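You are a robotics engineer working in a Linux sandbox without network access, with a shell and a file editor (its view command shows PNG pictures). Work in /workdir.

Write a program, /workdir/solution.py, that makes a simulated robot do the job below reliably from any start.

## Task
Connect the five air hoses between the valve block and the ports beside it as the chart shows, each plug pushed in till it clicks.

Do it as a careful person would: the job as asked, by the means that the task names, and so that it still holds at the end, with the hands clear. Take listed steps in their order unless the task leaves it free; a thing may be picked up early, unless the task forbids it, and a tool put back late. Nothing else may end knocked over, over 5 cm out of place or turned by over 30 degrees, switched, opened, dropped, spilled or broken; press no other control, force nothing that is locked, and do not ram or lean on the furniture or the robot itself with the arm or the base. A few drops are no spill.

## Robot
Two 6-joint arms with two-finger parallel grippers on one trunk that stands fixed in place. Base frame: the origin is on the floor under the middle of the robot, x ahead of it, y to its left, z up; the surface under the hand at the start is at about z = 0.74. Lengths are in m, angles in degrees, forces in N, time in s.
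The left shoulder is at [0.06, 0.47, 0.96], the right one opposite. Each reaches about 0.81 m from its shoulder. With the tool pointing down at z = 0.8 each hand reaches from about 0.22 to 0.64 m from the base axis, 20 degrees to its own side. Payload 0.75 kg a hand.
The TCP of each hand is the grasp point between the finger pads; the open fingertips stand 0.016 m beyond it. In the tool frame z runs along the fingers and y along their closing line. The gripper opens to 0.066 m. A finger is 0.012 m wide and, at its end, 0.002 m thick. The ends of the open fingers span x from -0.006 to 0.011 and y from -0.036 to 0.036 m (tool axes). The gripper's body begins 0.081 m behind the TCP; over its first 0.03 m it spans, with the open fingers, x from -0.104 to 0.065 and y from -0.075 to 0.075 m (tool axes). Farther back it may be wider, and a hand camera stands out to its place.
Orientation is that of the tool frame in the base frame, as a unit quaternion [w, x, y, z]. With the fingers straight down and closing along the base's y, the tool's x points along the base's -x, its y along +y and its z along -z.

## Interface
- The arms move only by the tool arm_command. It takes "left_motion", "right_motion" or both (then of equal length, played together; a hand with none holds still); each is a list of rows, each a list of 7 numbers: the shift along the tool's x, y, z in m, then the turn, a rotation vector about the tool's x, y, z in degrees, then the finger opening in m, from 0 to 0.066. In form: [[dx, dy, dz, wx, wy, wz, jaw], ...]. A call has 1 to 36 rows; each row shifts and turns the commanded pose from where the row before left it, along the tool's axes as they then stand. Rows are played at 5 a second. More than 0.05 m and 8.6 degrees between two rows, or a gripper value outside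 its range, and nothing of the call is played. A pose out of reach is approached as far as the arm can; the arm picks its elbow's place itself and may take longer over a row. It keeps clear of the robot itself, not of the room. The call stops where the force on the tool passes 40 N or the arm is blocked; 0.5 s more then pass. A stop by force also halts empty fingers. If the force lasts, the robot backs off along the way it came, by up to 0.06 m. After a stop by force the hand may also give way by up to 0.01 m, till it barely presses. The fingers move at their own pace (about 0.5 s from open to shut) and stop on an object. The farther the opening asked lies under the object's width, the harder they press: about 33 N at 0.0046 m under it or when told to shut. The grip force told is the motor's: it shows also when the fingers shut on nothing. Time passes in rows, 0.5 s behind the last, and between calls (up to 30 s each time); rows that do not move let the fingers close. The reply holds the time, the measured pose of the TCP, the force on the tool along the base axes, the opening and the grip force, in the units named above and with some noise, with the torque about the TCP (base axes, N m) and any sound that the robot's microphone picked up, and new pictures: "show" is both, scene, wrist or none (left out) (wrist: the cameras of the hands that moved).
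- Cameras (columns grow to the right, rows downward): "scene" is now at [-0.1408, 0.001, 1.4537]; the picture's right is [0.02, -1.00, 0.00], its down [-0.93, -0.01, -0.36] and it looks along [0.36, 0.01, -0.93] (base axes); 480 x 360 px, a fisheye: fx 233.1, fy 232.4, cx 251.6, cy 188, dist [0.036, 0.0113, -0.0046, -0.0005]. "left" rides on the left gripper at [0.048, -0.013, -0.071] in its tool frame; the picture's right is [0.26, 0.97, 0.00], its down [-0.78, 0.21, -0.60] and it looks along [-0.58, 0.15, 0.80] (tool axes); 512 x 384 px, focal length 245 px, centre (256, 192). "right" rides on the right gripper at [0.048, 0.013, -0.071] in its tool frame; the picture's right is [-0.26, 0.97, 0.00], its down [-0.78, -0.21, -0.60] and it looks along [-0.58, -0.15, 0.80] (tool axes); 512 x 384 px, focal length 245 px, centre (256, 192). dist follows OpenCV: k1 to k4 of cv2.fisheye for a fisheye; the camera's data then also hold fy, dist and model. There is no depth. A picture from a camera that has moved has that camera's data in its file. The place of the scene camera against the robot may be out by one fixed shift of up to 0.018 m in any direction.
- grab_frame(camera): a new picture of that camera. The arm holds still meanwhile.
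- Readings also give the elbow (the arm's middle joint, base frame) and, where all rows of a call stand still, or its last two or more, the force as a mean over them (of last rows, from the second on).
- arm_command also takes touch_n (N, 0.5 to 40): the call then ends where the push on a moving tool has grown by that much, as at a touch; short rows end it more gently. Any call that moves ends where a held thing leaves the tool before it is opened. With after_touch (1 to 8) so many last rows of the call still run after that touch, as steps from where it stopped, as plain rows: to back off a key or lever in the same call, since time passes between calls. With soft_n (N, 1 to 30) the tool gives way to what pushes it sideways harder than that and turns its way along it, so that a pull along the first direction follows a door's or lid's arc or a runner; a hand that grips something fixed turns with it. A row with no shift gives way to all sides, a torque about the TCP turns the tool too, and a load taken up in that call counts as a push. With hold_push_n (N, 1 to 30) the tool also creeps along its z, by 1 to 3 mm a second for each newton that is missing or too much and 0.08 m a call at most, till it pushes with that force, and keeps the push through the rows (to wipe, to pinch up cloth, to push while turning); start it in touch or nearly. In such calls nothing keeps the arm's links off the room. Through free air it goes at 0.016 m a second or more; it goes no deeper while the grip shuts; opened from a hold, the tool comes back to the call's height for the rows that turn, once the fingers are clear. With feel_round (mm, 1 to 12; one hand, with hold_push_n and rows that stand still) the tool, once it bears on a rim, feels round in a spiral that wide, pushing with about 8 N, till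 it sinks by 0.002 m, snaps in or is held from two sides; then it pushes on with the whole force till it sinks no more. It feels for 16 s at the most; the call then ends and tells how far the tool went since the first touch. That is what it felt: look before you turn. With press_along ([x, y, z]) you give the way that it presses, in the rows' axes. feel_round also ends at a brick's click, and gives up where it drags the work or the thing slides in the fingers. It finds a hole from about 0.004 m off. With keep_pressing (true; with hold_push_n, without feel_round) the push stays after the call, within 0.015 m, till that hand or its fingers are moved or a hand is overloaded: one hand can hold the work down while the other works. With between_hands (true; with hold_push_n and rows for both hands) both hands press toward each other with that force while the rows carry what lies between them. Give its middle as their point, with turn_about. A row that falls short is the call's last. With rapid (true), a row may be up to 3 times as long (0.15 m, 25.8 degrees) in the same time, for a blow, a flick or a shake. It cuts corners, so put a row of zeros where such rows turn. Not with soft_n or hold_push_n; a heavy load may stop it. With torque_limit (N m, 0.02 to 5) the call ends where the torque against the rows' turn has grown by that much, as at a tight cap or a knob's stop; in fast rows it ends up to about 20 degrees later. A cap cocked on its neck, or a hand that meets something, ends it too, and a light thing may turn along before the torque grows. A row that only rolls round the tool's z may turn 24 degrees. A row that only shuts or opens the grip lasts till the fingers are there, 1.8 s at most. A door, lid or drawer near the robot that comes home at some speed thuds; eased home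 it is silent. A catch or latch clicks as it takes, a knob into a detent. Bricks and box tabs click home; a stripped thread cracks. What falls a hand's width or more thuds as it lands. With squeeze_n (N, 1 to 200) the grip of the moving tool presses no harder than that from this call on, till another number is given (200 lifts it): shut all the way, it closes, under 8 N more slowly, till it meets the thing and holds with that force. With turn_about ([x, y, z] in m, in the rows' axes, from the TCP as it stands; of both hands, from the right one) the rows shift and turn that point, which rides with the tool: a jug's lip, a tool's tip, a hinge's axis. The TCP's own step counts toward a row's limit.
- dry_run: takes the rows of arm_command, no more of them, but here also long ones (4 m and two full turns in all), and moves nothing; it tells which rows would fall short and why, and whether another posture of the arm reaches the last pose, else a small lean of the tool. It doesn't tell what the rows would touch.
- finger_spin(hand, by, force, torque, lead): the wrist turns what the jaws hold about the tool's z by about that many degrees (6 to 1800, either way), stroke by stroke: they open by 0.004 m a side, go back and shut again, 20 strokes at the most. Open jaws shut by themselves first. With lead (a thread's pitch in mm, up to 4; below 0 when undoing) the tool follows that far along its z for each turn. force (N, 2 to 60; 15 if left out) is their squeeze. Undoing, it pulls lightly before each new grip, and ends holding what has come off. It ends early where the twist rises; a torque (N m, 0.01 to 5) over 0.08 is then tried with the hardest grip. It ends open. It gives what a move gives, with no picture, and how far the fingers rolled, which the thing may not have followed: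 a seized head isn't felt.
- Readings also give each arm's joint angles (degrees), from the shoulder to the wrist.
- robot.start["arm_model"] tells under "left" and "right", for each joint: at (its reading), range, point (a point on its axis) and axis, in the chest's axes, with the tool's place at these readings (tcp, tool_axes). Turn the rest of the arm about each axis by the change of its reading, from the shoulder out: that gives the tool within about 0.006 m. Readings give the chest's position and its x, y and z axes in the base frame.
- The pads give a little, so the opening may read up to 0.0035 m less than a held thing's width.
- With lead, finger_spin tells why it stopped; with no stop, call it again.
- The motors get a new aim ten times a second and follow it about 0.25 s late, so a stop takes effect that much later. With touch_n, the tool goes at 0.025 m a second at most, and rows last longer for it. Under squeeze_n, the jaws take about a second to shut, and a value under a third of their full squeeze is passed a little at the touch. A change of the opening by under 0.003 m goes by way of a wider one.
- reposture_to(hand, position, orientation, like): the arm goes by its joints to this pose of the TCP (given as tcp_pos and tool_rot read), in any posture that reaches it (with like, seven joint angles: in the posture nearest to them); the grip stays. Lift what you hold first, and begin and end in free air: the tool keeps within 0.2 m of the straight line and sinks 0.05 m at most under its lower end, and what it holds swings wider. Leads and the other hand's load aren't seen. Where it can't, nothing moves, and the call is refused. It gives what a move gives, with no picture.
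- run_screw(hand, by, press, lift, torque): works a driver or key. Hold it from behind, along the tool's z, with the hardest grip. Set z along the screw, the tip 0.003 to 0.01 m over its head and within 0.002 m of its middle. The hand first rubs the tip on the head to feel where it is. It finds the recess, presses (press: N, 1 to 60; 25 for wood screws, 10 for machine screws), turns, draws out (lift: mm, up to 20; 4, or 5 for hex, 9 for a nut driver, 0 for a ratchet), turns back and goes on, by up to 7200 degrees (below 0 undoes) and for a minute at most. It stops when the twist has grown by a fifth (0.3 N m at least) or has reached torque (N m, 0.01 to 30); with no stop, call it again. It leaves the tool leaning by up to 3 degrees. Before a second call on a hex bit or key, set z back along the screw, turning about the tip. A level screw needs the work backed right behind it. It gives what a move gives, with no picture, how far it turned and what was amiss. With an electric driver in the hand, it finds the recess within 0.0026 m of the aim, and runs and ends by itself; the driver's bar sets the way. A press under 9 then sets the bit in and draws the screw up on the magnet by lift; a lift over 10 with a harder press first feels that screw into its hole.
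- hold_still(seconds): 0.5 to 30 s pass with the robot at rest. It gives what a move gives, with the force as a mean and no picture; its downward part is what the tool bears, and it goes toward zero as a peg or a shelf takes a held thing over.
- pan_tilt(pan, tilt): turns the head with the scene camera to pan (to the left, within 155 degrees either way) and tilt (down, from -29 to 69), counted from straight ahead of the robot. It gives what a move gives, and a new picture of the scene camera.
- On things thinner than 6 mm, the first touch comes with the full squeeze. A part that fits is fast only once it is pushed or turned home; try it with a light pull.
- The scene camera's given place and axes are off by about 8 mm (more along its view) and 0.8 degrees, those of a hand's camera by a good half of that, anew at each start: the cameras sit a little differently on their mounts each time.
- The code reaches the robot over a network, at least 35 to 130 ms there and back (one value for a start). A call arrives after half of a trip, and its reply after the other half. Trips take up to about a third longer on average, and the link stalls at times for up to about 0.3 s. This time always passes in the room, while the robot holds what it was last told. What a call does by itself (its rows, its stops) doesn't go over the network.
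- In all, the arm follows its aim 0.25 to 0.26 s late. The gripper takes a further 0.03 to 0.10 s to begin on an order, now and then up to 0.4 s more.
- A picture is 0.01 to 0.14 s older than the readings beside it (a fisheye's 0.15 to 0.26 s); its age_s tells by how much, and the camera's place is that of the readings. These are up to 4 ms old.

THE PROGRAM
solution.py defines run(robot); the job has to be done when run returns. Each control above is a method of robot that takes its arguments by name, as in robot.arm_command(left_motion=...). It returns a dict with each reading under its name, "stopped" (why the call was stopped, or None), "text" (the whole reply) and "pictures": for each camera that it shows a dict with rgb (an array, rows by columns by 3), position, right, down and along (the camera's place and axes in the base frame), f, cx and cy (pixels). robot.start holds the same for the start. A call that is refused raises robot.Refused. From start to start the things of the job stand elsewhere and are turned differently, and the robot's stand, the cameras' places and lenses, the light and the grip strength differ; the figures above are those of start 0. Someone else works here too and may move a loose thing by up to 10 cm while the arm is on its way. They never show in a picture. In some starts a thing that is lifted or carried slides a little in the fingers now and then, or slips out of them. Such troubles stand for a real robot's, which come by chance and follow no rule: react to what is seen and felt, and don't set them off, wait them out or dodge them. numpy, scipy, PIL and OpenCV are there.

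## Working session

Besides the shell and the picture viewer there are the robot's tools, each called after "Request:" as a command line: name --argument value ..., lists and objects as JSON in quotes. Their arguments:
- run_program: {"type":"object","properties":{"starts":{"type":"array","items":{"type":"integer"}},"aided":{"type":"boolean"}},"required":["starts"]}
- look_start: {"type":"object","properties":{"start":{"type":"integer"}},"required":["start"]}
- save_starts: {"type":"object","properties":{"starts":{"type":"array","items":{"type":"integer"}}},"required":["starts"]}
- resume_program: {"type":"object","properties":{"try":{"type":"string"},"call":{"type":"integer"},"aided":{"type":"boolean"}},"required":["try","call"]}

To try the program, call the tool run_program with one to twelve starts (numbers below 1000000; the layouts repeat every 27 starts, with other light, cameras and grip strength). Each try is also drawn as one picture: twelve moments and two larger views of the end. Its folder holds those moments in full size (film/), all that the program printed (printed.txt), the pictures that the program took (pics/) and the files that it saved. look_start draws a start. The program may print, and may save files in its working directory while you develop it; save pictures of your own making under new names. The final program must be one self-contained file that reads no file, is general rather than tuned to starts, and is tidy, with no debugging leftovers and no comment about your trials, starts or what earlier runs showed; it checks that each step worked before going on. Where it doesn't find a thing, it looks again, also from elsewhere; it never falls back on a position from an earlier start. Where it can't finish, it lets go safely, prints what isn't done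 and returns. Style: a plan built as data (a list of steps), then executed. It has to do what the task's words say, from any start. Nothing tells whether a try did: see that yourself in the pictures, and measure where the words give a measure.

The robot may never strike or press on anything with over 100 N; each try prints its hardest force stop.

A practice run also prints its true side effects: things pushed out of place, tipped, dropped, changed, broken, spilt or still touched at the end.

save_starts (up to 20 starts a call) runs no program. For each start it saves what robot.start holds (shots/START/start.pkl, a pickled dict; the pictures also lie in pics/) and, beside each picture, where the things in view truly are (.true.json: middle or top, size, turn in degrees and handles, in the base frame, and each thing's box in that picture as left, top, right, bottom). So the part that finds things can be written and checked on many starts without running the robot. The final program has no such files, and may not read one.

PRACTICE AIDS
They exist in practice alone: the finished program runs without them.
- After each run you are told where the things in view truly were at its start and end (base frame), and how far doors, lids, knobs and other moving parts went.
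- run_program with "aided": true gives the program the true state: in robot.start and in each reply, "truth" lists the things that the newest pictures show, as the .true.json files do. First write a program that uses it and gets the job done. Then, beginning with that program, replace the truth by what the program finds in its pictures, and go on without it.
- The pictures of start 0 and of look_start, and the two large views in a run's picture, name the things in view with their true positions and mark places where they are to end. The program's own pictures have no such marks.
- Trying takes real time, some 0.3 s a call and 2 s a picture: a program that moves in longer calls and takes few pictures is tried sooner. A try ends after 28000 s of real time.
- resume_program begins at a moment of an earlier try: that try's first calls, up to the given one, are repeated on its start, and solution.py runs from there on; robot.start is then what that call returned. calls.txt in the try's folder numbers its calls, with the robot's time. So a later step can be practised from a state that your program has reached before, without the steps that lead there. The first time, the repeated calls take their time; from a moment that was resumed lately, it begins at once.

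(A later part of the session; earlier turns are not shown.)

View /workdir/v/a.png

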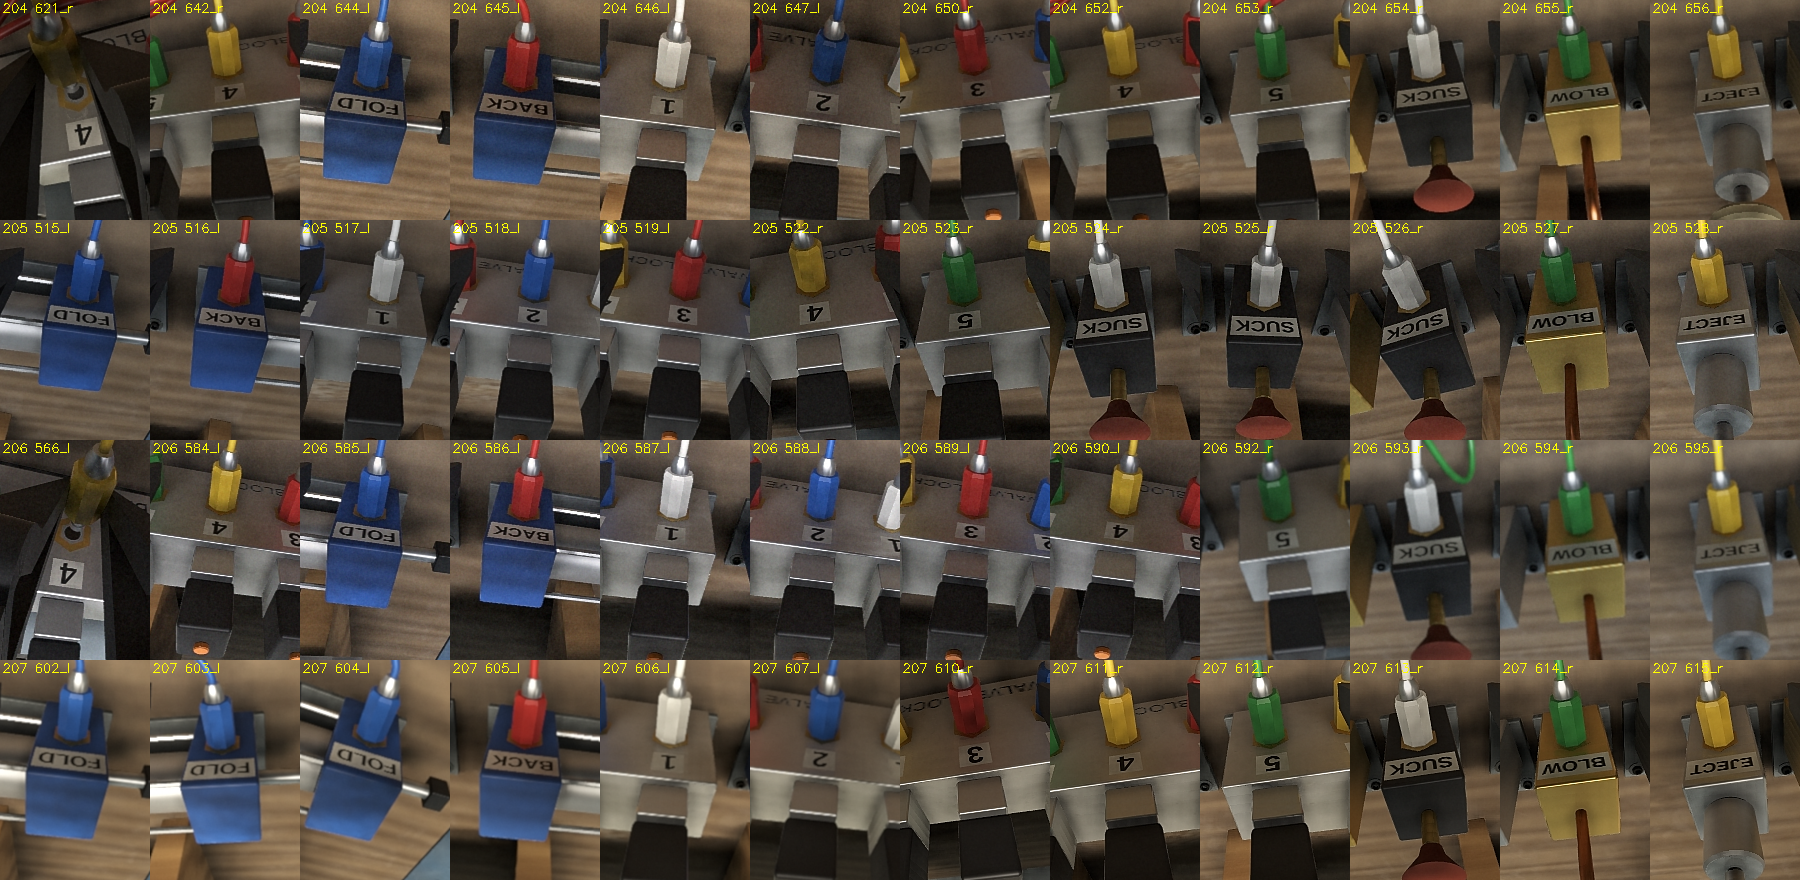

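View /workdir/v/b.png

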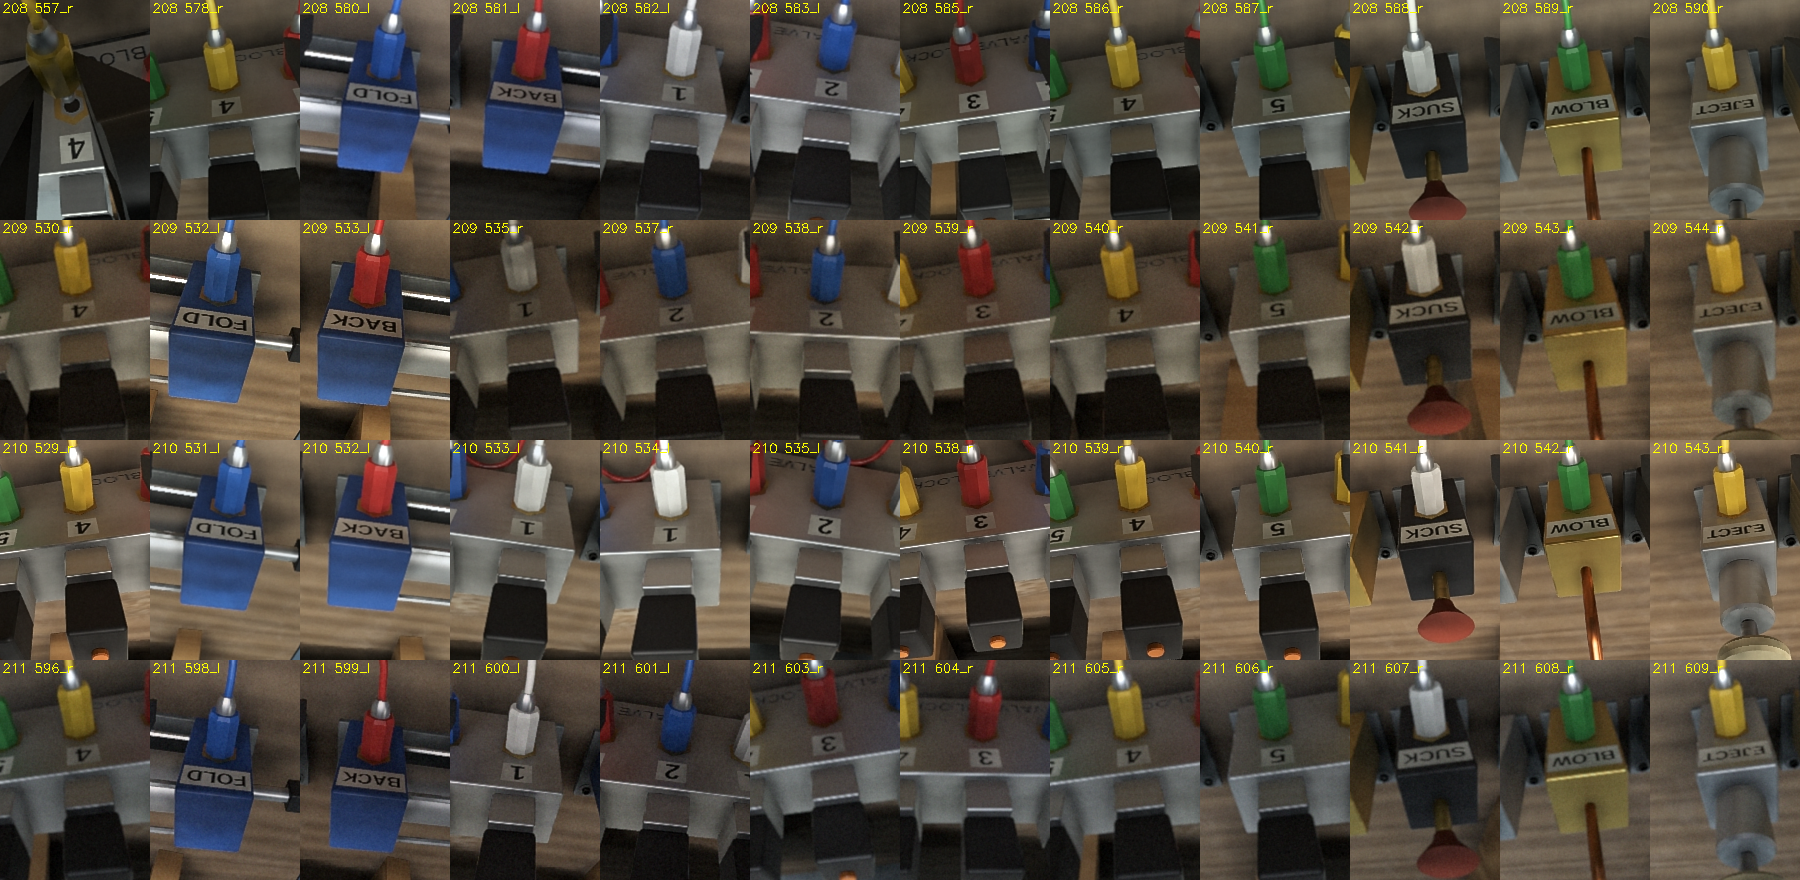

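Request:
run_program --starts '[212,213,214,215,216,217,218,219,220,223,225,226]' --aided false

```text
start 212: the program ran to its end; ended at 1050 s after 481 calls; force stops 0; side effects: none; picture: runs/035_start212/film.png
truly, at the start (base frame, m): blue air hose middle [0.447, 0.13, 0.744]; blue hose plug middle [0.417, 0.361, 0.748], turned -172.0 degrees; blue hose plug middle [0.483, -0.1, 0.748], turned -167.0 degrees; white air hose middle [0.468, 0.034, 0.743]; white hose plug middle [0.493, 0.265, 0.748], turned 174.0 degrees; white hose plug middle [0.446, -0.198, 0.748], turned 177.0 degrees; red air hose middle [0.371, 0.086, 0.743]; red hose plug middle [0.371, 0.319, 0.748], turned 179.0 degrees; red hose plug middle [0.353, -0.145, 0.748], turned 164.0 degrees; green air hose middle [0.361, -0.058, 0.743]; green hose plug middle [0.32, 0.171, 0.748], turned -170.0 degrees; green hose plug middle [0.399, -0.287, 0.748], turned -171.0 degrees; yellow air hose middle [0.284, 0.015, 0.743]; yellow hose plug middle [0.303, 0.248, 0.748], turned 175.0 degrees; yellow hose plug middle [0.264, -0.217, 0.748], turned 175.0 degrees
truly, at the end (base frame, m): blue air hose middle [0.394, 0.222, 0.761]; blue hose plug middle [0.499, 0.125, 0.785], turned -89.0 degrees; white air hose middle [0.402, 0.022, 0.759]; white hose plug middle [0.499, 0.17, 0.785], turned 90.0 degrees; white hose plug middle [0.499, -0.095, 0.785], turned -90.0 degrees; red air hose middle [0.383, 0.162, 0.761]; red hose plug middle [0.499, 0.08, 0.785], turned -89.0 degrees; green air hose middle [0.388, -0.073, 0.761]; green hose plug middle [0.499, -0.01, 0.785], turned 91.0 degrees; yellow air hose middle [0.392, -0.094, 0.762]; yellow hose plug middle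 [0.499, 0.035, 0.785], turned 91.0 degrees; red-banded pack middle [0.307, -0.474, 0.765], turned 0.0 degrees; blue-banded pack middle [0.392, -0.474, 0.765], turned 0.0 degrees; yellow-banded pack middle [0.477, -0.474, 0.765], turned 0.0 degrees; green-banded pack middle [0.562, -0.474, 0.765], turned 0.0 degrees; order carton left bottom flap middle [0.335, -0.71, 0.749], turned to 0.0 degrees (shut 90.0, open 0.0)
truly, parts that move: order carton left bottom flap turns from 90 (shut) to 0 (open) degrees: 0 at the start, 0 to 0 on the way, 0 at the end
white hose: joins 1 and SUCK
blue hose: joins 2 and FOLD
red hose: joins 3 and BACK
yellow hose: joins 4 and EJECT
green hose: joins 5 and BLOW

start 213: the program ran to its end; ended at 998 s after 468 calls; force stops 0; side effects: none; picture: runs/035_start213/film.png
truly, at the start (base frame, m): blue air hose middle [0.471, -0.062, 0.743]; blue hose plug middle [0.469, 0.17, 0.748], turned -179.0 degrees; blue hose plug middle [0.475, -0.294, 0.748], turned -173.0 degrees; white air hose middle [0.497, -0.207, 0.744]; white hose plug middle [0.453, 0.02, 0.748], turned -177.0 degrees; red air hose middle [0.414, -0.028, 0.743]; red hose plug middle [0.393, 0.204, 0.748], turned -175.0 degrees; red hose plug middle [0.434, -0.261, 0.748], turned -175.0 degrees; green air hose middle [0.383, -0.176, 0.744]; green hose plug middle [0.39, 0.056, 0.748], turned -173.0 degrees; green hose plug middle [0.364, -0.408, 0.748], turned 176.0 degrees; yellow air hose middle [0.381, -0.148, 0.743]; yellow hose plug middle [0.341, 0.075, 0.748], turned 173.0 degrees; yellow hose plug middle [0.423, -0.372, 0.748], turned 179.0 degrees
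truly, at the end (base frame, m): blue air hose middle [0.438, 0.031, 0.76]; blue hose plug middle [0.549, 0.145, 0.785], turned 90.0 degrees; blue hose plug middle [0.549, -0.075, 0.785], turned -90.0 degrees; white air hose middle [0.446, -0.162, 0.758]; white hose plug middle [0.549, -0.03, 0.785], turned 90.0 degrees; white hose plug middle [0.549, -0.295, 0.785], turned -90.0 degrees; red air hose middle [0.432, -0.031, 0.761]; red hose plug middle [0.549, 0.055, 0.785], turned 90.0 degrees; green air hose middle [0.433, -0.278, 0.759]; green hose plug middle [0.549, -0.36, 0.785], turned -90.0 degrees; yellow air hose middle [0.443, -0.295, 0.764]; yellow hose plug middle [0.549, -0.425, 0.785], turned -90.0 degrees; red-banded pack middle [0.357, -0.674, 0.765], turned 0.0 degrees; blue-banded pack middle [0.442, -0.674, 0.765], turned 0.0 degrees; yellow-banded pack middle [0.527, -0.674, 0.765], turned 0.0 degrees; stiff clear sleeve middle [0.69, 0.495, 0.819], turned -90.0 degrees
  trouble: the fingers do not hold the thing
white hose: joins 1 and SUCK
blue hose: joins 2 and FOLD
red hose: joins 3 and BACK
yellow hose: joins 4 and EJECT
green hose: joins 5 and BLOW

start 214: the program ran to its end; ended at 935 s after 449 calls; force stops 0; side effects: none; picture: runs/035_start214/film.png
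truly, at the start (base frame, m): blue air hose middle [0.468, 0.139, 0.743]; blue hose plug middle [0.437, -0.092, 0.748], turned 172.0 degrees; white air hose middle [0.411, -0.077, 0.744]; white hose plug middle [0.458, 0.149, 0.748], turned 161.0 degrees; white hose plug middle [0.394, -0.309, 0.748], turned 178.0 degrees; red air hose middle [0.382, 0.116, 0.743]; red hose plug middle [0.436, 0.341, 0.748], turned 174.0 degrees; red hose plug middle [0.351, -0.112, 0.748], turned -178.0 degrees; green air hose middle [0.419, 0.045, 0.744]; green hose plug middle [0.388, 0.272, 0.748], turned 180.0 degrees; green hose plug middle [0.42, -0.184, 0.748], turned 175.0 degrees; yellow air hose middle [0.301, 0.096, 0.743]; yellow hose plug middle [0.304, 0.329, 0.748], turned 179.0 degrees; yellow hose plug middle [0.298, -0.137, 0.748], turned 179.0 degrees; air line chart middle [0.749, 0.126, 0.923], turned -89.0 degrees
truly, at the end (base frame, m): blue air hose middle [0.43, 0.165, 0.776]; blue hose plug middle [0.499, 0.075, 0.785], turned -90.0 degrees; white air hose middle [0.396, -0.013, 0.76]; white hose plug middle [0.499, 0.12, 0.785], turned 90.0 degrees; red air hose middle [0.47, 0.046, 0.781]; red hose plug middle [0.499, 0.205, 0.785], turned 91.0 degrees; red hose plug middle [0.499, 0.029, 0.785], turned -88.0 degrees; green air hose middle [0.387, -0.135, 0.763]; green hose plug middle [0.499, -0.059, 0.785], turned 87.0 degrees; green hose plug middle [0.499, -0.21, 0.785], turned -90.0 degrees; yellow air hose middle [0.394, -0.143, 0.762]; yellow hose plug middle [0.499, -0.015, 0.785], turned 90.0 degrees; yellow hose plug middle [0.499, -0.275, 0.785], turned -90.0 degrees; red-banded pack middle [0.307, -0.524, 0.765], turned 0.0 degrees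; blue-banded pack middle [0.392, -0.524, 0.765], turned 0.0 degrees; yellow-banded pack middle [0.477, -0.524, 0.765], turned 0.0 degrees
white hose: joins 1 and SUCK
blue hose: joins 2 and FOLD
red hose: joins 3 and BACK
yellow hose: joins 4 and EJECT
green hose: joins 5 and BLOW

start 215: the program ran to its end; ended at 1208 s after 533 calls; force stops 0; side effects: none; picture: runs/035_start215/film.png
truly, at the start (base frame, m): blue air hose middle [0.465, 0.092, 0.743]; blue hose plug middle [0.452, 0.325, 0.748], turned -177.0 degrees; blue hose plug middle [0.479, -0.14, 0.748], turned -177.0 degrees; white air hose middle [0.454, -0.054, 0.743]; white hose plug middle [0.422, 0.176, 0.748], turned -172.0 degrees; white hose plug middle [0.485, -0.285, 0.748], turned -172.0 degrees; red air hose middle [0.387, 0.073, 0.743]; red hose plug middle [0.391, 0.306, 0.748], turned 179.0 degrees; red hose plug middle [0.383, -0.16, 0.748], turned 179.0 degrees; green air hose middle [0.356, -0.027, 0.743]; green hose plug middle [0.335, 0.205, 0.748], turned -175.0 degrees; green hose plug middle [0.377, -0.259, 0.748], turned -175.0 degrees; yellow air hose middle [0.273, 0.026, 0.743]; yellow hose plug middle [0.273, 0.259, 0.748], turned -180.0 degrees; yellow hose plug middle [0.274, -0.207, 0.748], turned -180.0 degrees; air line chart middle [0.707, 0.096, 0.923], turned -94.0 degrees
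truly, at the end (base frame, m): blue air hose middle [0.387, 0.185, 0.762]; blue hose plug middle [0.499, 0.075, 0.785], turned -90.0 degrees; white air hose middle [0.395, -0.013, 0.759]; white hose plug middle [0.499, 0.12, 0.785], turned 90.0 degrees; red air hose middle [0.383, 0.108, 0.761]; red hose plug middle [0.499, 0.205, 0.785], turned 91.0 degrees; red hose plug middle [0.499, 0.03, 0.785], turned -90.0 degrees; green air hose middle [0.382, -0.14, 0.759]; green hose plug middle [0.499, -0.06, 0.785], turned 90.0 degrees; yellow air hose middle [0.393, -0.145, 0.765]; yellow hose plug middle [0.499, -0.015, 0.785], turned 90.0 degrees; yellow hose plug middle [0.499, -0.275, 0.785], turned -90.0 degrees; red-banded pack middle [0.307, -0.524, 0.765], turned 0.0 degrees; blue-banded pack middle [0.392, -0.524, 0.765], turned 0.0 degrees; yellow-banded pack middle [0.477, -0.524, 0.765], turned 0.0 degrees; green-banded pack middle [0.562, -0.524, 0.765], turned 0.0 degrees
truly, parts that move: order carton left bottom flap turns from 90 (shut) to 0 (open) degrees: 0 at the start, 0 to 0 on the way, 0 at the end
  trouble: the fingers do not hold the thing
  trouble: the fingers do not hold the thing
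white hose: joins 1 and SUCK
blue hose: joins 2 and FOLD
red hose: joins 3 and BACK
yellow hose: joins 4 and EJECT
green hose: joins 5 and BLOW

start 216: the program ran to its end; ended at 1047 s after 492 calls; force stops 0; side effects: none; picture: runs/035_start216/film.png
truly, at the start (base frame, m): blue air hose middle [0.455, 0.072, 0.743]; blue hose plug middle [0.475, 0.303, 0.748], turned 173.0 degrees; blue hose plug middle [0.431, -0.16, 0.748], turned 176.0 degrees; white air hose middle [0.461, -0.173, 0.743]; white hose plug middle [0.427, -0.404, 0.748], turned 172.0 degrees; red air hose middle [0.425, 0.092, 0.744]; red hose plug middle [0.377, 0.32, 0.748], turned -167.0 degrees; red hose plug middle [0.481, -0.134, 0.748], turned -165.0 degrees; green air hose middle [0.347, -0.065, 0.743]; green hose plug middle [0.335, 0.168, 0.748], turned -177.0 degrees; green hose plug middle [0.359, -0.297, 0.748], turned -177.0 degrees; yellow air hose middle [0.291, -0.002, 0.743]; yellow hose plug middle [0.287, 0.231, 0.748], turned -179.0 degrees; yellow hose plug middle [0.294, -0.235, 0.748], turned -179.0 degrees
truly, at the end (base frame, m): blue air hose middle [0.388, 0.136, 0.759]; blue hose plug middle [0.499, 0.025, 0.785], turned -90.0 degrees; white air hose middle [0.396, -0.06, 0.76]; white hose plug middle [0.499, 0.07, 0.785], turned 90.0 degrees; red air hose middle [0.426, 0.045, 0.765]; red hose plug middle [0.499, 0.155, 0.785], turned 91.0 degrees; red hose plug middle [0.499, -0.02, 0.785], turned -90.0 degrees; green air hose middle [0.381, -0.187, 0.76]; yellow air hose middle [0.393, -0.195, 0.765]; yellow hose plug middle [0.499, -0.065, 0.785], turned 90.0 degrees; yellow hose plug middle [0.499, -0.325, 0.785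], turned -90.0 degrees; red-banded pack middle [0.307, -0.574, 0.765], turned 0.0 degrees; blue-banded pack middle [0.392, -0.574, 0.765], turned 0.0 degrees; yellow-banded pack middle [0.477, -0.574, 0.765], turned 0.0 degrees; five-cup stack middle [0.52, 0.63, 0.773], turned -115.0 degrees; green-banded pack middle [0.562, -0.574, 0.765], turned 0.0 degrees
white hose: joins 1 and SUCK
blue hose: joins 2 and FOLD
red hose: joins 3 and BACK
yellow hose: joins 4 and EJECT
green hose: joins 5 and BLOW

start 217: the program ran to its end; ended at 1461 s after 651 calls; force stops 0; side effects: none; picture: runs/035_start217/film.png
truly, at the start (base frame, m): blue air hose middle [0.481, 0.16, 0.744]; blue hose plug middle [0.498, 0.391, 0.748], turned 178.0 degrees; blue hose plug middle [0.475, -0.071, 0.748], turned -170.0 degrees; white air hose middle [0.488, 0.087, 0.744]; white hose plug middle [0.487, 0.319, 0.748], turned 180.0 degrees; white hose plug middle [0.487, -0.145, 0.748], turned 179.0 degrees; red air hose middle [0.433, 0.063, 0.743]; red hose plug middle [0.414, 0.295, 0.748], turned -175.0 degrees; red hose plug middle [0.452, -0.169, 0.748], turned -175.0 degrees; green air hose middle [0.441, -0.063, 0.743]; green hose plug middle [0.43, 0.167, 0.752], turned -167.0 degrees; green hose plug middle [0.419, -0.295, 0.748], turned 173.0 degrees; yellow air hose middle [0.291, 0.174, 0.743]; yellow hose plug middle [0.291, 0.407, 0.748], turned 180.0 degrees; yellow hose plug middle [0.29, -0.059, 0.748], turned 180.0 degrees
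truly, at the end (base frame, m): blue air hose middle [0.389, 0.227, 0.76]; blue hose plug middle [0.499, 0.125, 0.785], turned -90.0 degrees; white air hose middle [0.395, 0.033, 0.763]; white hose plug middle [0.499, 0.17, 0.785], turned 90.0 degrees; white hose plug middle [0.499, -0.095, 0.785], turned -90.0 degrees; red air hose middle [0.405, 0.135, 0.76]; red hose plug middle [0.498, 0.08, 0.785], turned -89.0 degrees; green air hose middle [0.386, -0.105, 0.764]; green hose plug middle [0.499, -0.01, 0.785], turned -90.0 degrees; yellow air hose middle [0.393, -0.099, 0.769]; yellow hose plug middle [0.499, 0.035, 0.785], turned 91.0 degrees; red-banded pack middle [0.307, -0.474, 0.765], turned 0.0 degrees; blue-banded pack middle [0.392, -0.474, 0.765], turned 0.0 degrees; yellow-banded pack middle [0.477, -0.474, 0.765], turned 0.0 degrees; green-banded pack middle [0.562, -0.474, 0.765], turned 0.0 degrees; order carton left bottom flap middle [0.335, -0.71, 0.749], turned to 0.0 degrees (shut 90.0, open 0.0)
truly, parts that move: order carton left bottom flap turns from 90 (shut) to 0 (open) degrees: 0 at the start, 0 to 0 on the way, 0 at the end
  trouble: the fingers do not hold the thing
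  trouble: the green plug is no longer where it was seen
  trouble: the left arm was stopped in row 1 (left hand): the held thing left the tool; the commanded pose is now the measured one
  trouble: something is in the fingers' way
white hose: joins 1 and SUCK
blue hose: joins 2 and FOLD
red hose: joins 3 and BACK
yellow hose: joins 4 and EJECT
green hose: joins 5 and BLOW

start 218: the program ran to its end; ended at 78 s after 24 calls; force stops 0; side effects: none; picture: runs/035_start218/film.png
truly, at the start (base frame, m): blue air hose middle [0.536, -0.12, 0.743]; blue hose plug middle [0.552, 0.112, 0.748], turned 176.0 degrees; blue hose plug middle [0.519, -0.353, 0.748], turned 176.0 degrees; white air hose middle [0.48, -0.129, 0.743]; white hose plug middle [0.476, 0.104, 0.748], turned -179.0 degrees; white hose plug middle [0.485, -0.362, 0.748], turned -179.0 degrees; red air hose middle [0.413, -0.046, 0.743]; red hose plug middle [0.417, 0.187, 0.748], turned 179.0 degrees; red hose plug middle [0.409, -0.279, 0.748], turned 179.0 degrees; green air hose middle [0.358, -0.244, 0.743]; green hose plug middle [0.387, -0.013, 0.748], turned 173.0 degrees; green hose plug middle [0.329, -0.475, 0.748], turned 173.0 degrees; yellow air hose middle [0.332, -0.125, 0.743]; yellow hose plug middle [0.336, 0.108, 0.748], turned 179.0 degrees; yellow hose plug middle [0.328, -0.358, 0.748], turned 179.0 degrees
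truly, at the end (base frame, m): blue air hose middle [0.536, -0.12, 0.743]; blue hose plug middle [0.552, 0.112, 0.748], turned 176.0 degrees; blue hose plug middle [0.519, -0.353, 0.748], turned 176.0 degrees; white air hose middle [0.48, -0.129, 0.743]; white hose plug middle [0.476, 0.104, 0.748], turned -179.0 degrees; white hose plug middle [0.485, -0.362, 0.748], turned -179.0 degrees; red air hose middle [0.413, -0.046, 0.743]; red hose plug middle [0.417, 0.187, 0.748], turned 179.0 degrees; red hose plug middle [0.409, -0.279, 0.748], turned 179.0 degrees; green air hose middle [0.358, -0.244, 0.743]; green hose plug middle [0.387, -0.013, 0.748], turned 173.0 degrees; green hose plug middle [0.329, -0.475, 0.748], turned 173.0 degrees; yellow air hose middle [0.332, -0.125, 0.743]; yellow hose plug middle [0.336, 0.108, 0.748], turned 179.0 degrees; yellow hose plug middle [0.328, -0.358, 0.748], turned 179.0 degrees; red-banded pack middle [0.357, -0.674, 0.765], turned 0.0 degrees
  trouble: the left camera saw the ports too seldom
NOT done: no hose is connected

start 219: the program ran to its end; ended at 981 s after 461 calls; force stops 0; side effects: none; picture: runs/035_start219/film.png
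truly, at the start (base frame, m): blue air hose middle [0.478, -0.029, 0.743]; blue hose plug middle [0.462, 0.203, 0.748], turned -176.0 degrees; blue hose plug middle [0.494, -0.262, 0.748], turned -176.0 degrees; white air hose middle [0.414, -0.007, 0.743]; white hose plug middle [0.419, 0.226, 0.748], turned 179.0 degrees; white hose plug middle [0.409, -0.24, 0.748], turned 179.0 degrees; red air hose middle [0.337, 0.046, 0.744]; red hose plug middle [0.339, 0.279, 0.748], turned -180.0 degrees; red hose plug middle [0.339, -0.185, 0.748], turned -172.0 degrees; green air hose middle [0.34, -0.059, 0.743]; green hose plug middle [0.308, 0.17, 0.748], turned -175.0 degrees; green hose plug middle [0.364, -0.289, 0.748], turned -179.0 degrees; yellow air hose middle [0.287, 0.02, 0.743]; yellow hose plug middle [0.294, 0.253, 0.748], turned 178.0 degrees; yellow hose plug middle [0.28, -0.213, 0.748], turned 178.0 degrees; air line chart middle [0.713, 0.069, 0.923], turned -100.0 degrees
truly, at the end (base frame, m): blue air hose middle [0.387, 0.135, 0.76]; blue hose plug middle [0.499, 0.025, 0.785], turned -90.0 degrees; white air hose middle [0.396, -0.064, 0.759]; white hose plug middle [0.499, 0.07, 0.785], turned 90.0 degrees; red air hose middle [0.383, 0.062, 0.761]; red hose plug middle [0.499, 0.155, 0.785], turned 90.0 degrees; red hose plug middle [0.499, -0.02, 0.785], turned -90.0 degrees; green air hose middle [0.382, -0.185, 0.76]; green hose plug middle [0.499, -0.11, 0.785], turned 90.0 degrees; yellow air hose middle [0.393, -0.195, 0.765]; yellow hose plug middle [0.499, -0.065, 0.785], turned 90.0 degrees; yellow hose plug middle [0.499, -0.325, 0.785], turned -90.0 degrees; red-banded pack middle [0.307, -0.574, 0.765], turned 0.0 degrees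; blue-banded pack middle [0.392, -0.574, 0.765], turned 0.0 degrees; yellow-banded pack middle [0.477, -0.574, 0.765], turned 0.0 degrees; green-banded pack middle [0.562, -0.574, 0.765], turned 0.0 degrees
white hose: joins 1 and SUCK
blue hose: joins 2 and FOLD
red hose: joins 3 and BACK
yellow hose: joins 4 and EJECT
green hose: joins 5 and BLOW

start 220: the program ran to its end; ended at 1105 s after 527 calls; force stops 0; side effects: none; picture: runs/035_start220/film.png
truly, at the start (base frame, m): blue air hose middle [0.469, 0.085, 0.743]; blue hose plug middle [0.473, 0.318, 0.748], turned 179.0 degrees; blue hose plug middle [0.465, -0.148, 0.748], turned 179.0 degrees; white air hose middle [0.433, -0.165, 0.743]; white hose plug middle [0.455, 0.067, 0.748], turned 178.0 degrees; white hose plug middle [0.401, -0.396, 0.748], turned 172.0 degrees; red air hose middle [0.431, 0.0, 0.744]; red hose plug middle [0.423, 0.233, 0.748], turned -179.0 degrees; red hose plug middle [0.466, -0.228, 0.748], turned -159.0 degrees; green air hose middle [0.354, 0.042, 0.743]; green hose plug middle [0.326, 0.274, 0.748], turned -173.0 degrees; green hose plug middle [0.383, -0.189, 0.748], turned -173.0 degrees; yellow air hose middle [0.278, 0.062, 0.743]; yellow hose plug middle [0.281, 0.295, 0.748], turned 179.0 degrees; yellow hose plug middle [0.276, -0.171, 0.748], turned 179.0 degrees
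truly, at the end (base frame, m): blue air hose middle [0.388, 0.13, 0.76]; blue hose plug middle [0.499, 0.025, 0.785], turned -90.0 degrees; white air hose middle [0.395, -0.063, 0.761]; white hose plug middle [0.499, 0.07, 0.785], turned 90.0 degrees; red air hose middle [0.39, 0.037, 0.763]; red hose plug middle [0.499, 0.155, 0.785], turned 90.0 degrees; red hose plug middle [0.499, -0.02, 0.785], turned -90.0 degrees; green air hose middle [0.381, -0.189, 0.759]; green hose plug middle [0.499, -0.11, 0.785], turned 90.0 degrees; yellow air hose middle [0.392, -0.196, 0.764]; yellow hose plug middle [0.498, -0.065, 0.785], turned 91.0 degrees; yellow hose plug middle [0.499, -0.325, 0.785], turned -90.0 degrees; red-banded pack middle [0.307, -0.574, 0.765], turned 0.0 degrees; blue-banded pack middle [0.392, -0.574, 0.765], turned 0.0 degrees; yellow-banded pack middle [0.477, -0.574, 0.765], turned 0.0 degrees; green-banded pack middle [0.562, -0.574, 0.765], turned 0.0 degrees
  trouble: the right arm was stopped in row 13 (right hand): the held thing left the tool; the commanded pose is now the measured one
white hose: joins 1 and SUCK
blue hose: joins 2 and FOLD
red hose: joins 3 and BACK
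yellow hose: joins 4 and EJECT
green hose: joins 5 and BLOW

start 223: the program ran to its end; ended at 1107 s after 515 calls; force stops 0; side effects: none; picture: runs/035_start223/film.png
truly, at the start (base frame, m): blue air hose middle [0.498, -0.011, 0.744]; blue hose plug middle [0.516, 0.221, 0.748], turned 175.0 degrees; blue hose plug middle [0.463, -0.241, 0.748], turned 166.0 degrees; white air hose middle [0.487, -0.187, 0.743]; white hose plug middle [0.48, 0.046, 0.748], turned -179.0 degrees; white hose plug middle [0.493, -0.42, 0.748], turned -178.0 degrees; red air hose middle [0.38, -0.133, 0.743]; red hose plug middle [0.374, 0.097, 0.748], turned 174.0 degrees; red hose plug middle [0.384, -0.363, 0.748], turned 173.0 degrees; green air hose middle [0.41, -0.055, 0.744]; green hose plug middle [0.442, 0.173, 0.748], turned 178.0 degrees; green hose plug middle [0.337, -0.273, 0.748], turned 165.0 degrees; yellow air hose middle [0.294, -0.167, 0.743]; yellow hose plug middle [0.279, 0.066, 0.748], turned -176.0 degrees; yellow hose plug middle [0.31, -0.399, 0.748], turned -176.0 degrees
truly, at the end (base frame, m): blue air hose middle [0.392, 0.025, 0.76]; blue hose plug middle [0.499, 0.145, 0.785], turned 90.0 degrees; blue hose plug middle [0.499, -0.075, 0.785], turned -90.0 degrees; white air hose middle [0.404, -0.183, 0.769]; white hose plug middle [0.499, -0.03, 0.785], turned -90.0 degrees; white hose plug middle [0.499, -0.295, 0.785], turned 90.0 degrees; red air hose middle [0.399, -0.07, 0.761]; red hose plug middle [0.499, 0.055, 0.785], turned 90.0 degrees; green air hose middle [0.381, -0.288, 0.759]; green hose plug middle [0.499, -0.36, 0.785], turned -90.0 degrees; yellow air hose middle [0.393, -0.295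, 0.765]; yellow hose plug middle [0.499, -0.425, 0.785], turned -90.0 degrees; red-banded pack middle [0.307, -0.674, 0.765], turned 0.0 degrees; blue-banded pack middle [0.392, -0.674, 0.765], turned 0.0 degrees; stiff clear sleeve middle [0.64, 0.495, 0.819], turned -90.0 degrees; yellow-banded pack middle [0.477, -0.674, 0.765], turned 0.0 degrees
  trouble: the blue plug is no longer where it was seen
white hose: joins 1 and SUCK
blue hose: joins 2 and FOLD
red hose: joins 3 and BACK
yellow hose: joins 4 and EJECT
green hose: joins 5 and BLOW

start 225: the program ran to its end; ended at 1442 s after 620 calls; force stops 0; side effects: none; picture: runs/035_start225/film.png
truly, at the start (base frame, m): blue air hose middle [0.48, 0.098, 0.743]; blue hose plug middle [0.496, 0.33, 0.748], turned 176.0 degrees; blue hose plug middle [0.465, -0.135, 0.748], turned 176.0 degrees; white air hose middle [0.484, -0.045, 0.743]; white hose plug middle [0.498, 0.188, 0.748], turned 176.0 degrees; white hose plug middle [0.468, -0.278, 0.748], turned 176.0 degrees; red air hose middle [0.379, -0.128, 0.744]; red hose plug middle [0.344, 0.102, 0.748], turned -167.0 degrees; red hose plug middle [0.404, -0.36, 0.748], turned -174.0 degrees; green air hose middle [0.305, -0.1, 0.743]; green hose plug middle [0.318, 0.132, 0.748], turned 177.0 degrees; green hose plug middle [0.291, -0.333, 0.748], turned 176.0 degrees; yellow air hose middle [0.35, 0.049, 0.744]; yellow hose plug middle [0.417, 0.271, 0.748], turned 165.0 degrees; yellow hose plug middle [0.246, -0.157, 0.748], turned 142.0 degrees
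truly, at the end (base frame, m): blue air hose middle [0.395, 0.124, 0.76]; blue hose plug middle [0.499, 0.025, 0.785], turned -89.0 degrees; white air hose middle [0.398, -0.072, 0.761]; white hose plug middle [0.499, 0.07, 0.785], turned 90.0 degrees; red air hose middle [0.392, 0.044, 0.759]; red hose plug middle [0.499, 0.155, 0.785], turned 90.0 degrees; red hose plug middle [0.499, -0.02, 0.785], turned -90.0 degrees; green air hose middle [0.389, -0.176, 0.759]; green hose plug middle [0.499, -0.11, 0.785], turned 90.0 degrees; yellow air hose middle [0.393, -0.191, 0.763]; yellow hose plug middle [0.499, -0.065, 0.785], turned 90.0 degrees; yellow hose plug middle [0.499, -0.325, 0.785], turned -90.0 degrees; red-banded pack middle [0.307, -0.574, 0.765], turned 0.0 degrees; blue-banded pack middle [0.392, -0.574, 0.765], turned 0.0 degrees; yellow-banded pack middle [0.477, -0.574, 0.765], turned 0.0 degrees; five-cup stack middle [0.52, 0.63, 0.773], turned -115.0 degrees
truly, parts that move: order carton left wall turns from 90 (shut) to 0 (open) degrees: 2 at the start, 2 to 2 on the way, 2 at the end
  trouble: the fingers do not hold the thing
  trouble: the white plug is no longer where it was seen
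  trouble: the fingers do not hold the thing
white hose: joins 1 and SUCK
blue hose: joins 2 and FOLD
red hose: joins 3 and BACK
yellow hose: joins 4 and EJECT
green hose: joins 5 and BLOW

start 226: the program ran to its end; ended at 1087 s after 495 calls; force stops 0; side effects: none; picture: runs/035_start226/film.png
truly, at the start (base frame, m): blue air hose middle [0.48, -0.031, 0.743]; blue hose plug middle [0.479, 0.202, 0.748], turned -180.0 degrees; blue hose plug middle [0.48, -0.264, 0.748], turned -180.0 degrees; white air hose middle [0.436, -0.159, 0.743]; white hose plug middle [0.419, 0.073, 0.748], turned -176.0 degrees; white hose plug middle [0.454, -0.392, 0.748], turned -176.0 degrees; red air hose middle [0.372, 0.033, 0.744]; red hose plug middle [0.368, 0.263, 0.748], turned -171.0 degrees; red hose plug middle [0.327, -0.193, 0.748], turned 168.0 degrees; green air hose middle [0.343, -0.097, 0.744]; green hose plug middle [0.257, 0.116, 0.748], turned -142.0 degrees; green hose plug middle [0.382, -0.325, 0.748], turned -173.0 degrees; yellow air hose middle [0.311, 0.014, 0.743]; yellow hose plug middle [0.327, 0.246, 0.748], turned 178.0 degrees; yellow hose plug middle [0.294, -0.218, 0.748], turned 176.0 degrees
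truly, at the end (base frame, m): blue air hose middle [0.387, 0.137, 0.762]; blue hose plug middle [0.499, 0.025, 0.785], turned -90.0 degrees; white air hose middle [0.396, -0.064, 0.76]; white hose plug middle [0.499, 0.07, 0.785], turned 90.0 degrees; red air hose middle [0.383, 0.059, 0.761]; red hose plug middle [0.499, 0.155, 0.785], turned 90.0 degrees; red hose plug middle [0.499, -0.02, 0.785], turned -90.0 degrees; green air hose middle [0.383, -0.174, 0.759]; green hose plug middle [0.499, -0.11, 0.785], turned 89.0 degrees; green hose plug middle [0.499, -0.26, 0.785], turned -90.0 degrees; yellow air hose middle [0.393, -0.195, 0.764]; yellow hose plug middle [0.499, -0.065, 0.785], turned 90.0 degrees; yellow hose plug middle [0.499, -0.325, 0.785], turned -90.0 degrees; red-banded pack middle [0.307, -0.574, 0.765], turned 0.0 degrees; blue-banded pack middle [0.392, -0.574, 0.765], turned 0.0 degrees; yellow-banded pack middle [0.477, -0.574, 0.765], turned 0.0 degrees
white hose: joins 1 and SUCK
blue hose: joins 2 and FOLD
red hose: joins 3 and BACK
yellow hose: joins 4 and EJECT
green hose: joins 5 and BLOW
```

```bash
cd /workdir; for d in runs/034_*; do echo $d $(grep -v "arm_command$\|reposture_to$" $d/calls.txt | cut -c1-70 | tr '\n' '|'); done
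```

```text
runs/034_start200
runs/034_start201
runs/034_start202
runs/034_start203
runs/034_start204
runs/034_start205
runs/034_start206
runs/034_start207
runs/034_start208
runs/034_start209
runs/034_start210
runs/034_start211
```

```bash
cd /workdir && ls runs/035_start218/pics | grep png | tr '\n' ' '; cat runs/035_start218/calls.txt | tr '\n' '|'; python t_sheet.py 035_start218 0:40 300; cat src/d_panel.py | sed -n 60,125p; cat src/g_cal.py; grep -h "calibrate" runs/0[23]*/out.txt | awk '{print $4,$5,$8,$9}' | sed 's/\(0\.[0-9][0-9]\)[0-9]*/\1/g' | sort | awk '{k=$1" "$2; c[k]++; e[k]=$3" "$4} END{for(k in c) print k,c[k],e[k]}' | sort
```

```text
000_left.png 000_right.png 000_scene.png 002_right.png 003_right.png 004_right.png 007_left.png 008_left.png 010_left.png 011_left.png 014_right.png 016_right.png 017_right.png 019_right.png 020_right.png 022_right.png 023_right.png 027_left.png 028_left.png 030_left.png 031_left.png 033_left.png 1 0.8 s reposture_to|2 3.3 s arm_command|3 4.5 s arm_command|4 5.7 s arm_command|5 7.3 s reposture_to|6 10.3 s arm_command|7 11.5 s arm_command|8 12.8 s arm_command|9 17.4 s arm_command|10 21.9 s arm_command|11 25.7 s arm_command|12 30.4 s arm_command|13 33.6 s arm_command|14 37.3 s arm_command|15 41.5 s arm_command|16 45.7 s arm_command|17 49.4 s arm_command|18 56.5 s arm_command|19 61.0 s arm_command|20 64.0 s arm_command|21 67.0 s arm_command|22 70.6 s arm_command|23 74.1 s arm_command|24 78.0 s arm_command|33 20 20
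    peaks = sorted(peaks, key=lambda at: -score[tuple(at)])[:14]
    return np.array([pixels[tuple(at)] for at in peaks]).reshape(-1, 2)


def fit_points(view, points, pixels, expected, spread, pivot):
    """The likeliest pose that puts points on pixels, and how unlikely it is."""
    spread, state = np.array(spread, float), np.zeros(6)

    def moved(state):
        return pivot * Pose(state[:3] * spread[:3], turn(state[3:] * spread[3:])) * pivot.inv() * expected

    def miss(state):
        return (pixels - view.project(moved(state)(points))).ravel() / 2.5

    for _ in range(3):
        slopes = np.array([(miss(state) - miss(state + step)) * 100 for step in np.eye(6) / 100])
        state += np.linalg.solve(slopes @ slopes.T + np.eye(6), slopes @ miss(state) - state)
    return moved(state), state @ state + miss(state) @ miss(state)


def face_agreement(view, panel):
    """How well the faces under the ports show their colours: blue, grey, black, brass, grey."""
    pixels = view.project(panel(np.c_[0 * PORT_Y, PORT_Y, 0 * PORT_Y - 0.018]))
    colour = np.log(view.read(pixels) + 8)
    warmth = colour[:, 0] - colour[:, 2]
    kind = np.where(warmth < -0.5, -1, np.where(warmth > 0.65, 1, 0))
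    wanted = np.array([-1, -1, 0, 0, 0, 0, 0, 0, 1, 0])
    return (np.where(kind == wanted, 0.3, -1.0) * view.shows(pixels)).sum()


def search_panel(view, expected, spread, pivot):
    """The row of ports in a wide view, when its place is known only roughly; or None."""
    holes = find_holes(view, expected, (-0.42, -0.06), (0.40, 0.06))
    ports = np.outer(PORT_Y, Y)
    guess = view.project(expected(ports))
    best, best_score = None, 2.5
    for hole in holes:
        for first in np.flatnonzero(np.linalg.norm(guess - hole, axis=1) < 150):
            pose = fit_points(view, ports[[first]], hole[None], expected, spread, pivot)[0]
            pairs, cost = {first: hole}, 0.0
            for port in np.argsort(np.abs(PORT_Y - PORT_Y[first]))[1:]:
                gaps = np.linalg.norm(holes - view.project(pose(ports[port])), axis=1)
                if gaps.min() < 22:
                    more = {**pairs, port: holes[gaps.argmin()]}
                    found = fit_points(view, ports[list(more)], np.array(list(more.values())), expected, spread, pivot)
                    if len(pairs) == 1 or found[1] < cost + 12:
                        pairs, (pose, cost) = more, found
            score = len(pairs) + face_agreement(view, pose) - cost / 12
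            if len(pairs) >= 3 and score > best_score:
                best, best_score = pose, score
    if best is None:
        return None
    pose, met = fit_outline(view, panel_outline(), expected, spread, best, pivot, (6, 4, 3, 2))
    return pose if met > 0.4 else None


def track_panel(view, expected, within, spread, taken=()):
    """The row of ports in a view, when its place is nearly known; and how much of its outline is met."""
    shifts = lattice((0, 1), (within, within / 12), (within, within / 12))
    outline = panel_outline(taken)
    scores = shift_scores(view, outline, expected, shifts) - 0.02 * (shifts ** 2).sum(1) / within ** 2
    return fit_outline(view, outline, expected, spread, expected.shifted(shifts[scores.argmax()]), Pose(view.tool.p))


# ---------------------------------------------------------------- calibration

def find_mount(hand, views):
    """Where the camera truly sits on the gripper, from the outline of the fingers."""
    stated, shifts = hand.stated_mount, lattice(*[(0.012, 0.001)] * 3)
    scores = -0.002 * ((shifts / 0.004) ** 2).sum(1)
    for view in views:
        view.pose, view.focal, view.hidden = stated, hand.focal, np.zeros_like(view.hidden)
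        scores += shift_scores(view, finger_outline(view.opening), Pose(), shifts)
    start = Pose(shifts[scores.argmax()])
    fits = [fit_outline(view, finger_outline(view.opening), Pose(), [0.004] * 3 + [0.5] * 3, start, stated, (6, 4, 2))
            for view in views]
    gaps = [Pose().gap_to(pose) for pose, met in fits if met > 0.85 * max(met for _, met in fits)]
    hand.mount = Pose().moved(np.median(gaps, 0)).inv() * stated


def fit_faults(hands, sightings, panel):
    """Finds the arms' faults and the row's place from sightings (hand, joints, tool in the row's frame)."""
    def unpack(values):
        for hand, faults in zip(hands, values[4:].reshape(2, -1)):
            hand.faults = faults * FAULT_SPREAD
        return Pose(panel.p + values[:3] * 0.01, turn(Z * values[3]))

    def misses(values):
        row = unpack(values)
        gaps = np.array([hand.pose_at(q).gap_to(row * tool) for hand, q, tool in sightings])
        gaps /= [0.0015] * 3 + [0.4] * 3
        gaps /= (1 + (gaps ** 2).mean(1, keepdims=True) / 4) ** 0.35
        return np.r_[gaps.ravel(), values[4:], values[3] / 2, (row.p[2] - TABLE - PORT_HEIGHT) / 0.003]

    first = np.r_[np.zeros(3), turn_of(panel.R)[2], np.concatenate([hand.faults / FAULT_SPREAD for hand in hands])]
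    return unpack(least_squares(misses, first, max_nfev=15, x_scale=10.0).x)
left n4 4 0.56 -0.12
left n5 4 0.50 -0.12
left n6 48 0.51 -0.11
left n7 14 0.50 -0.01
right n6 20 0.57 -0.12
right n7 50 0.56 -0.11
```

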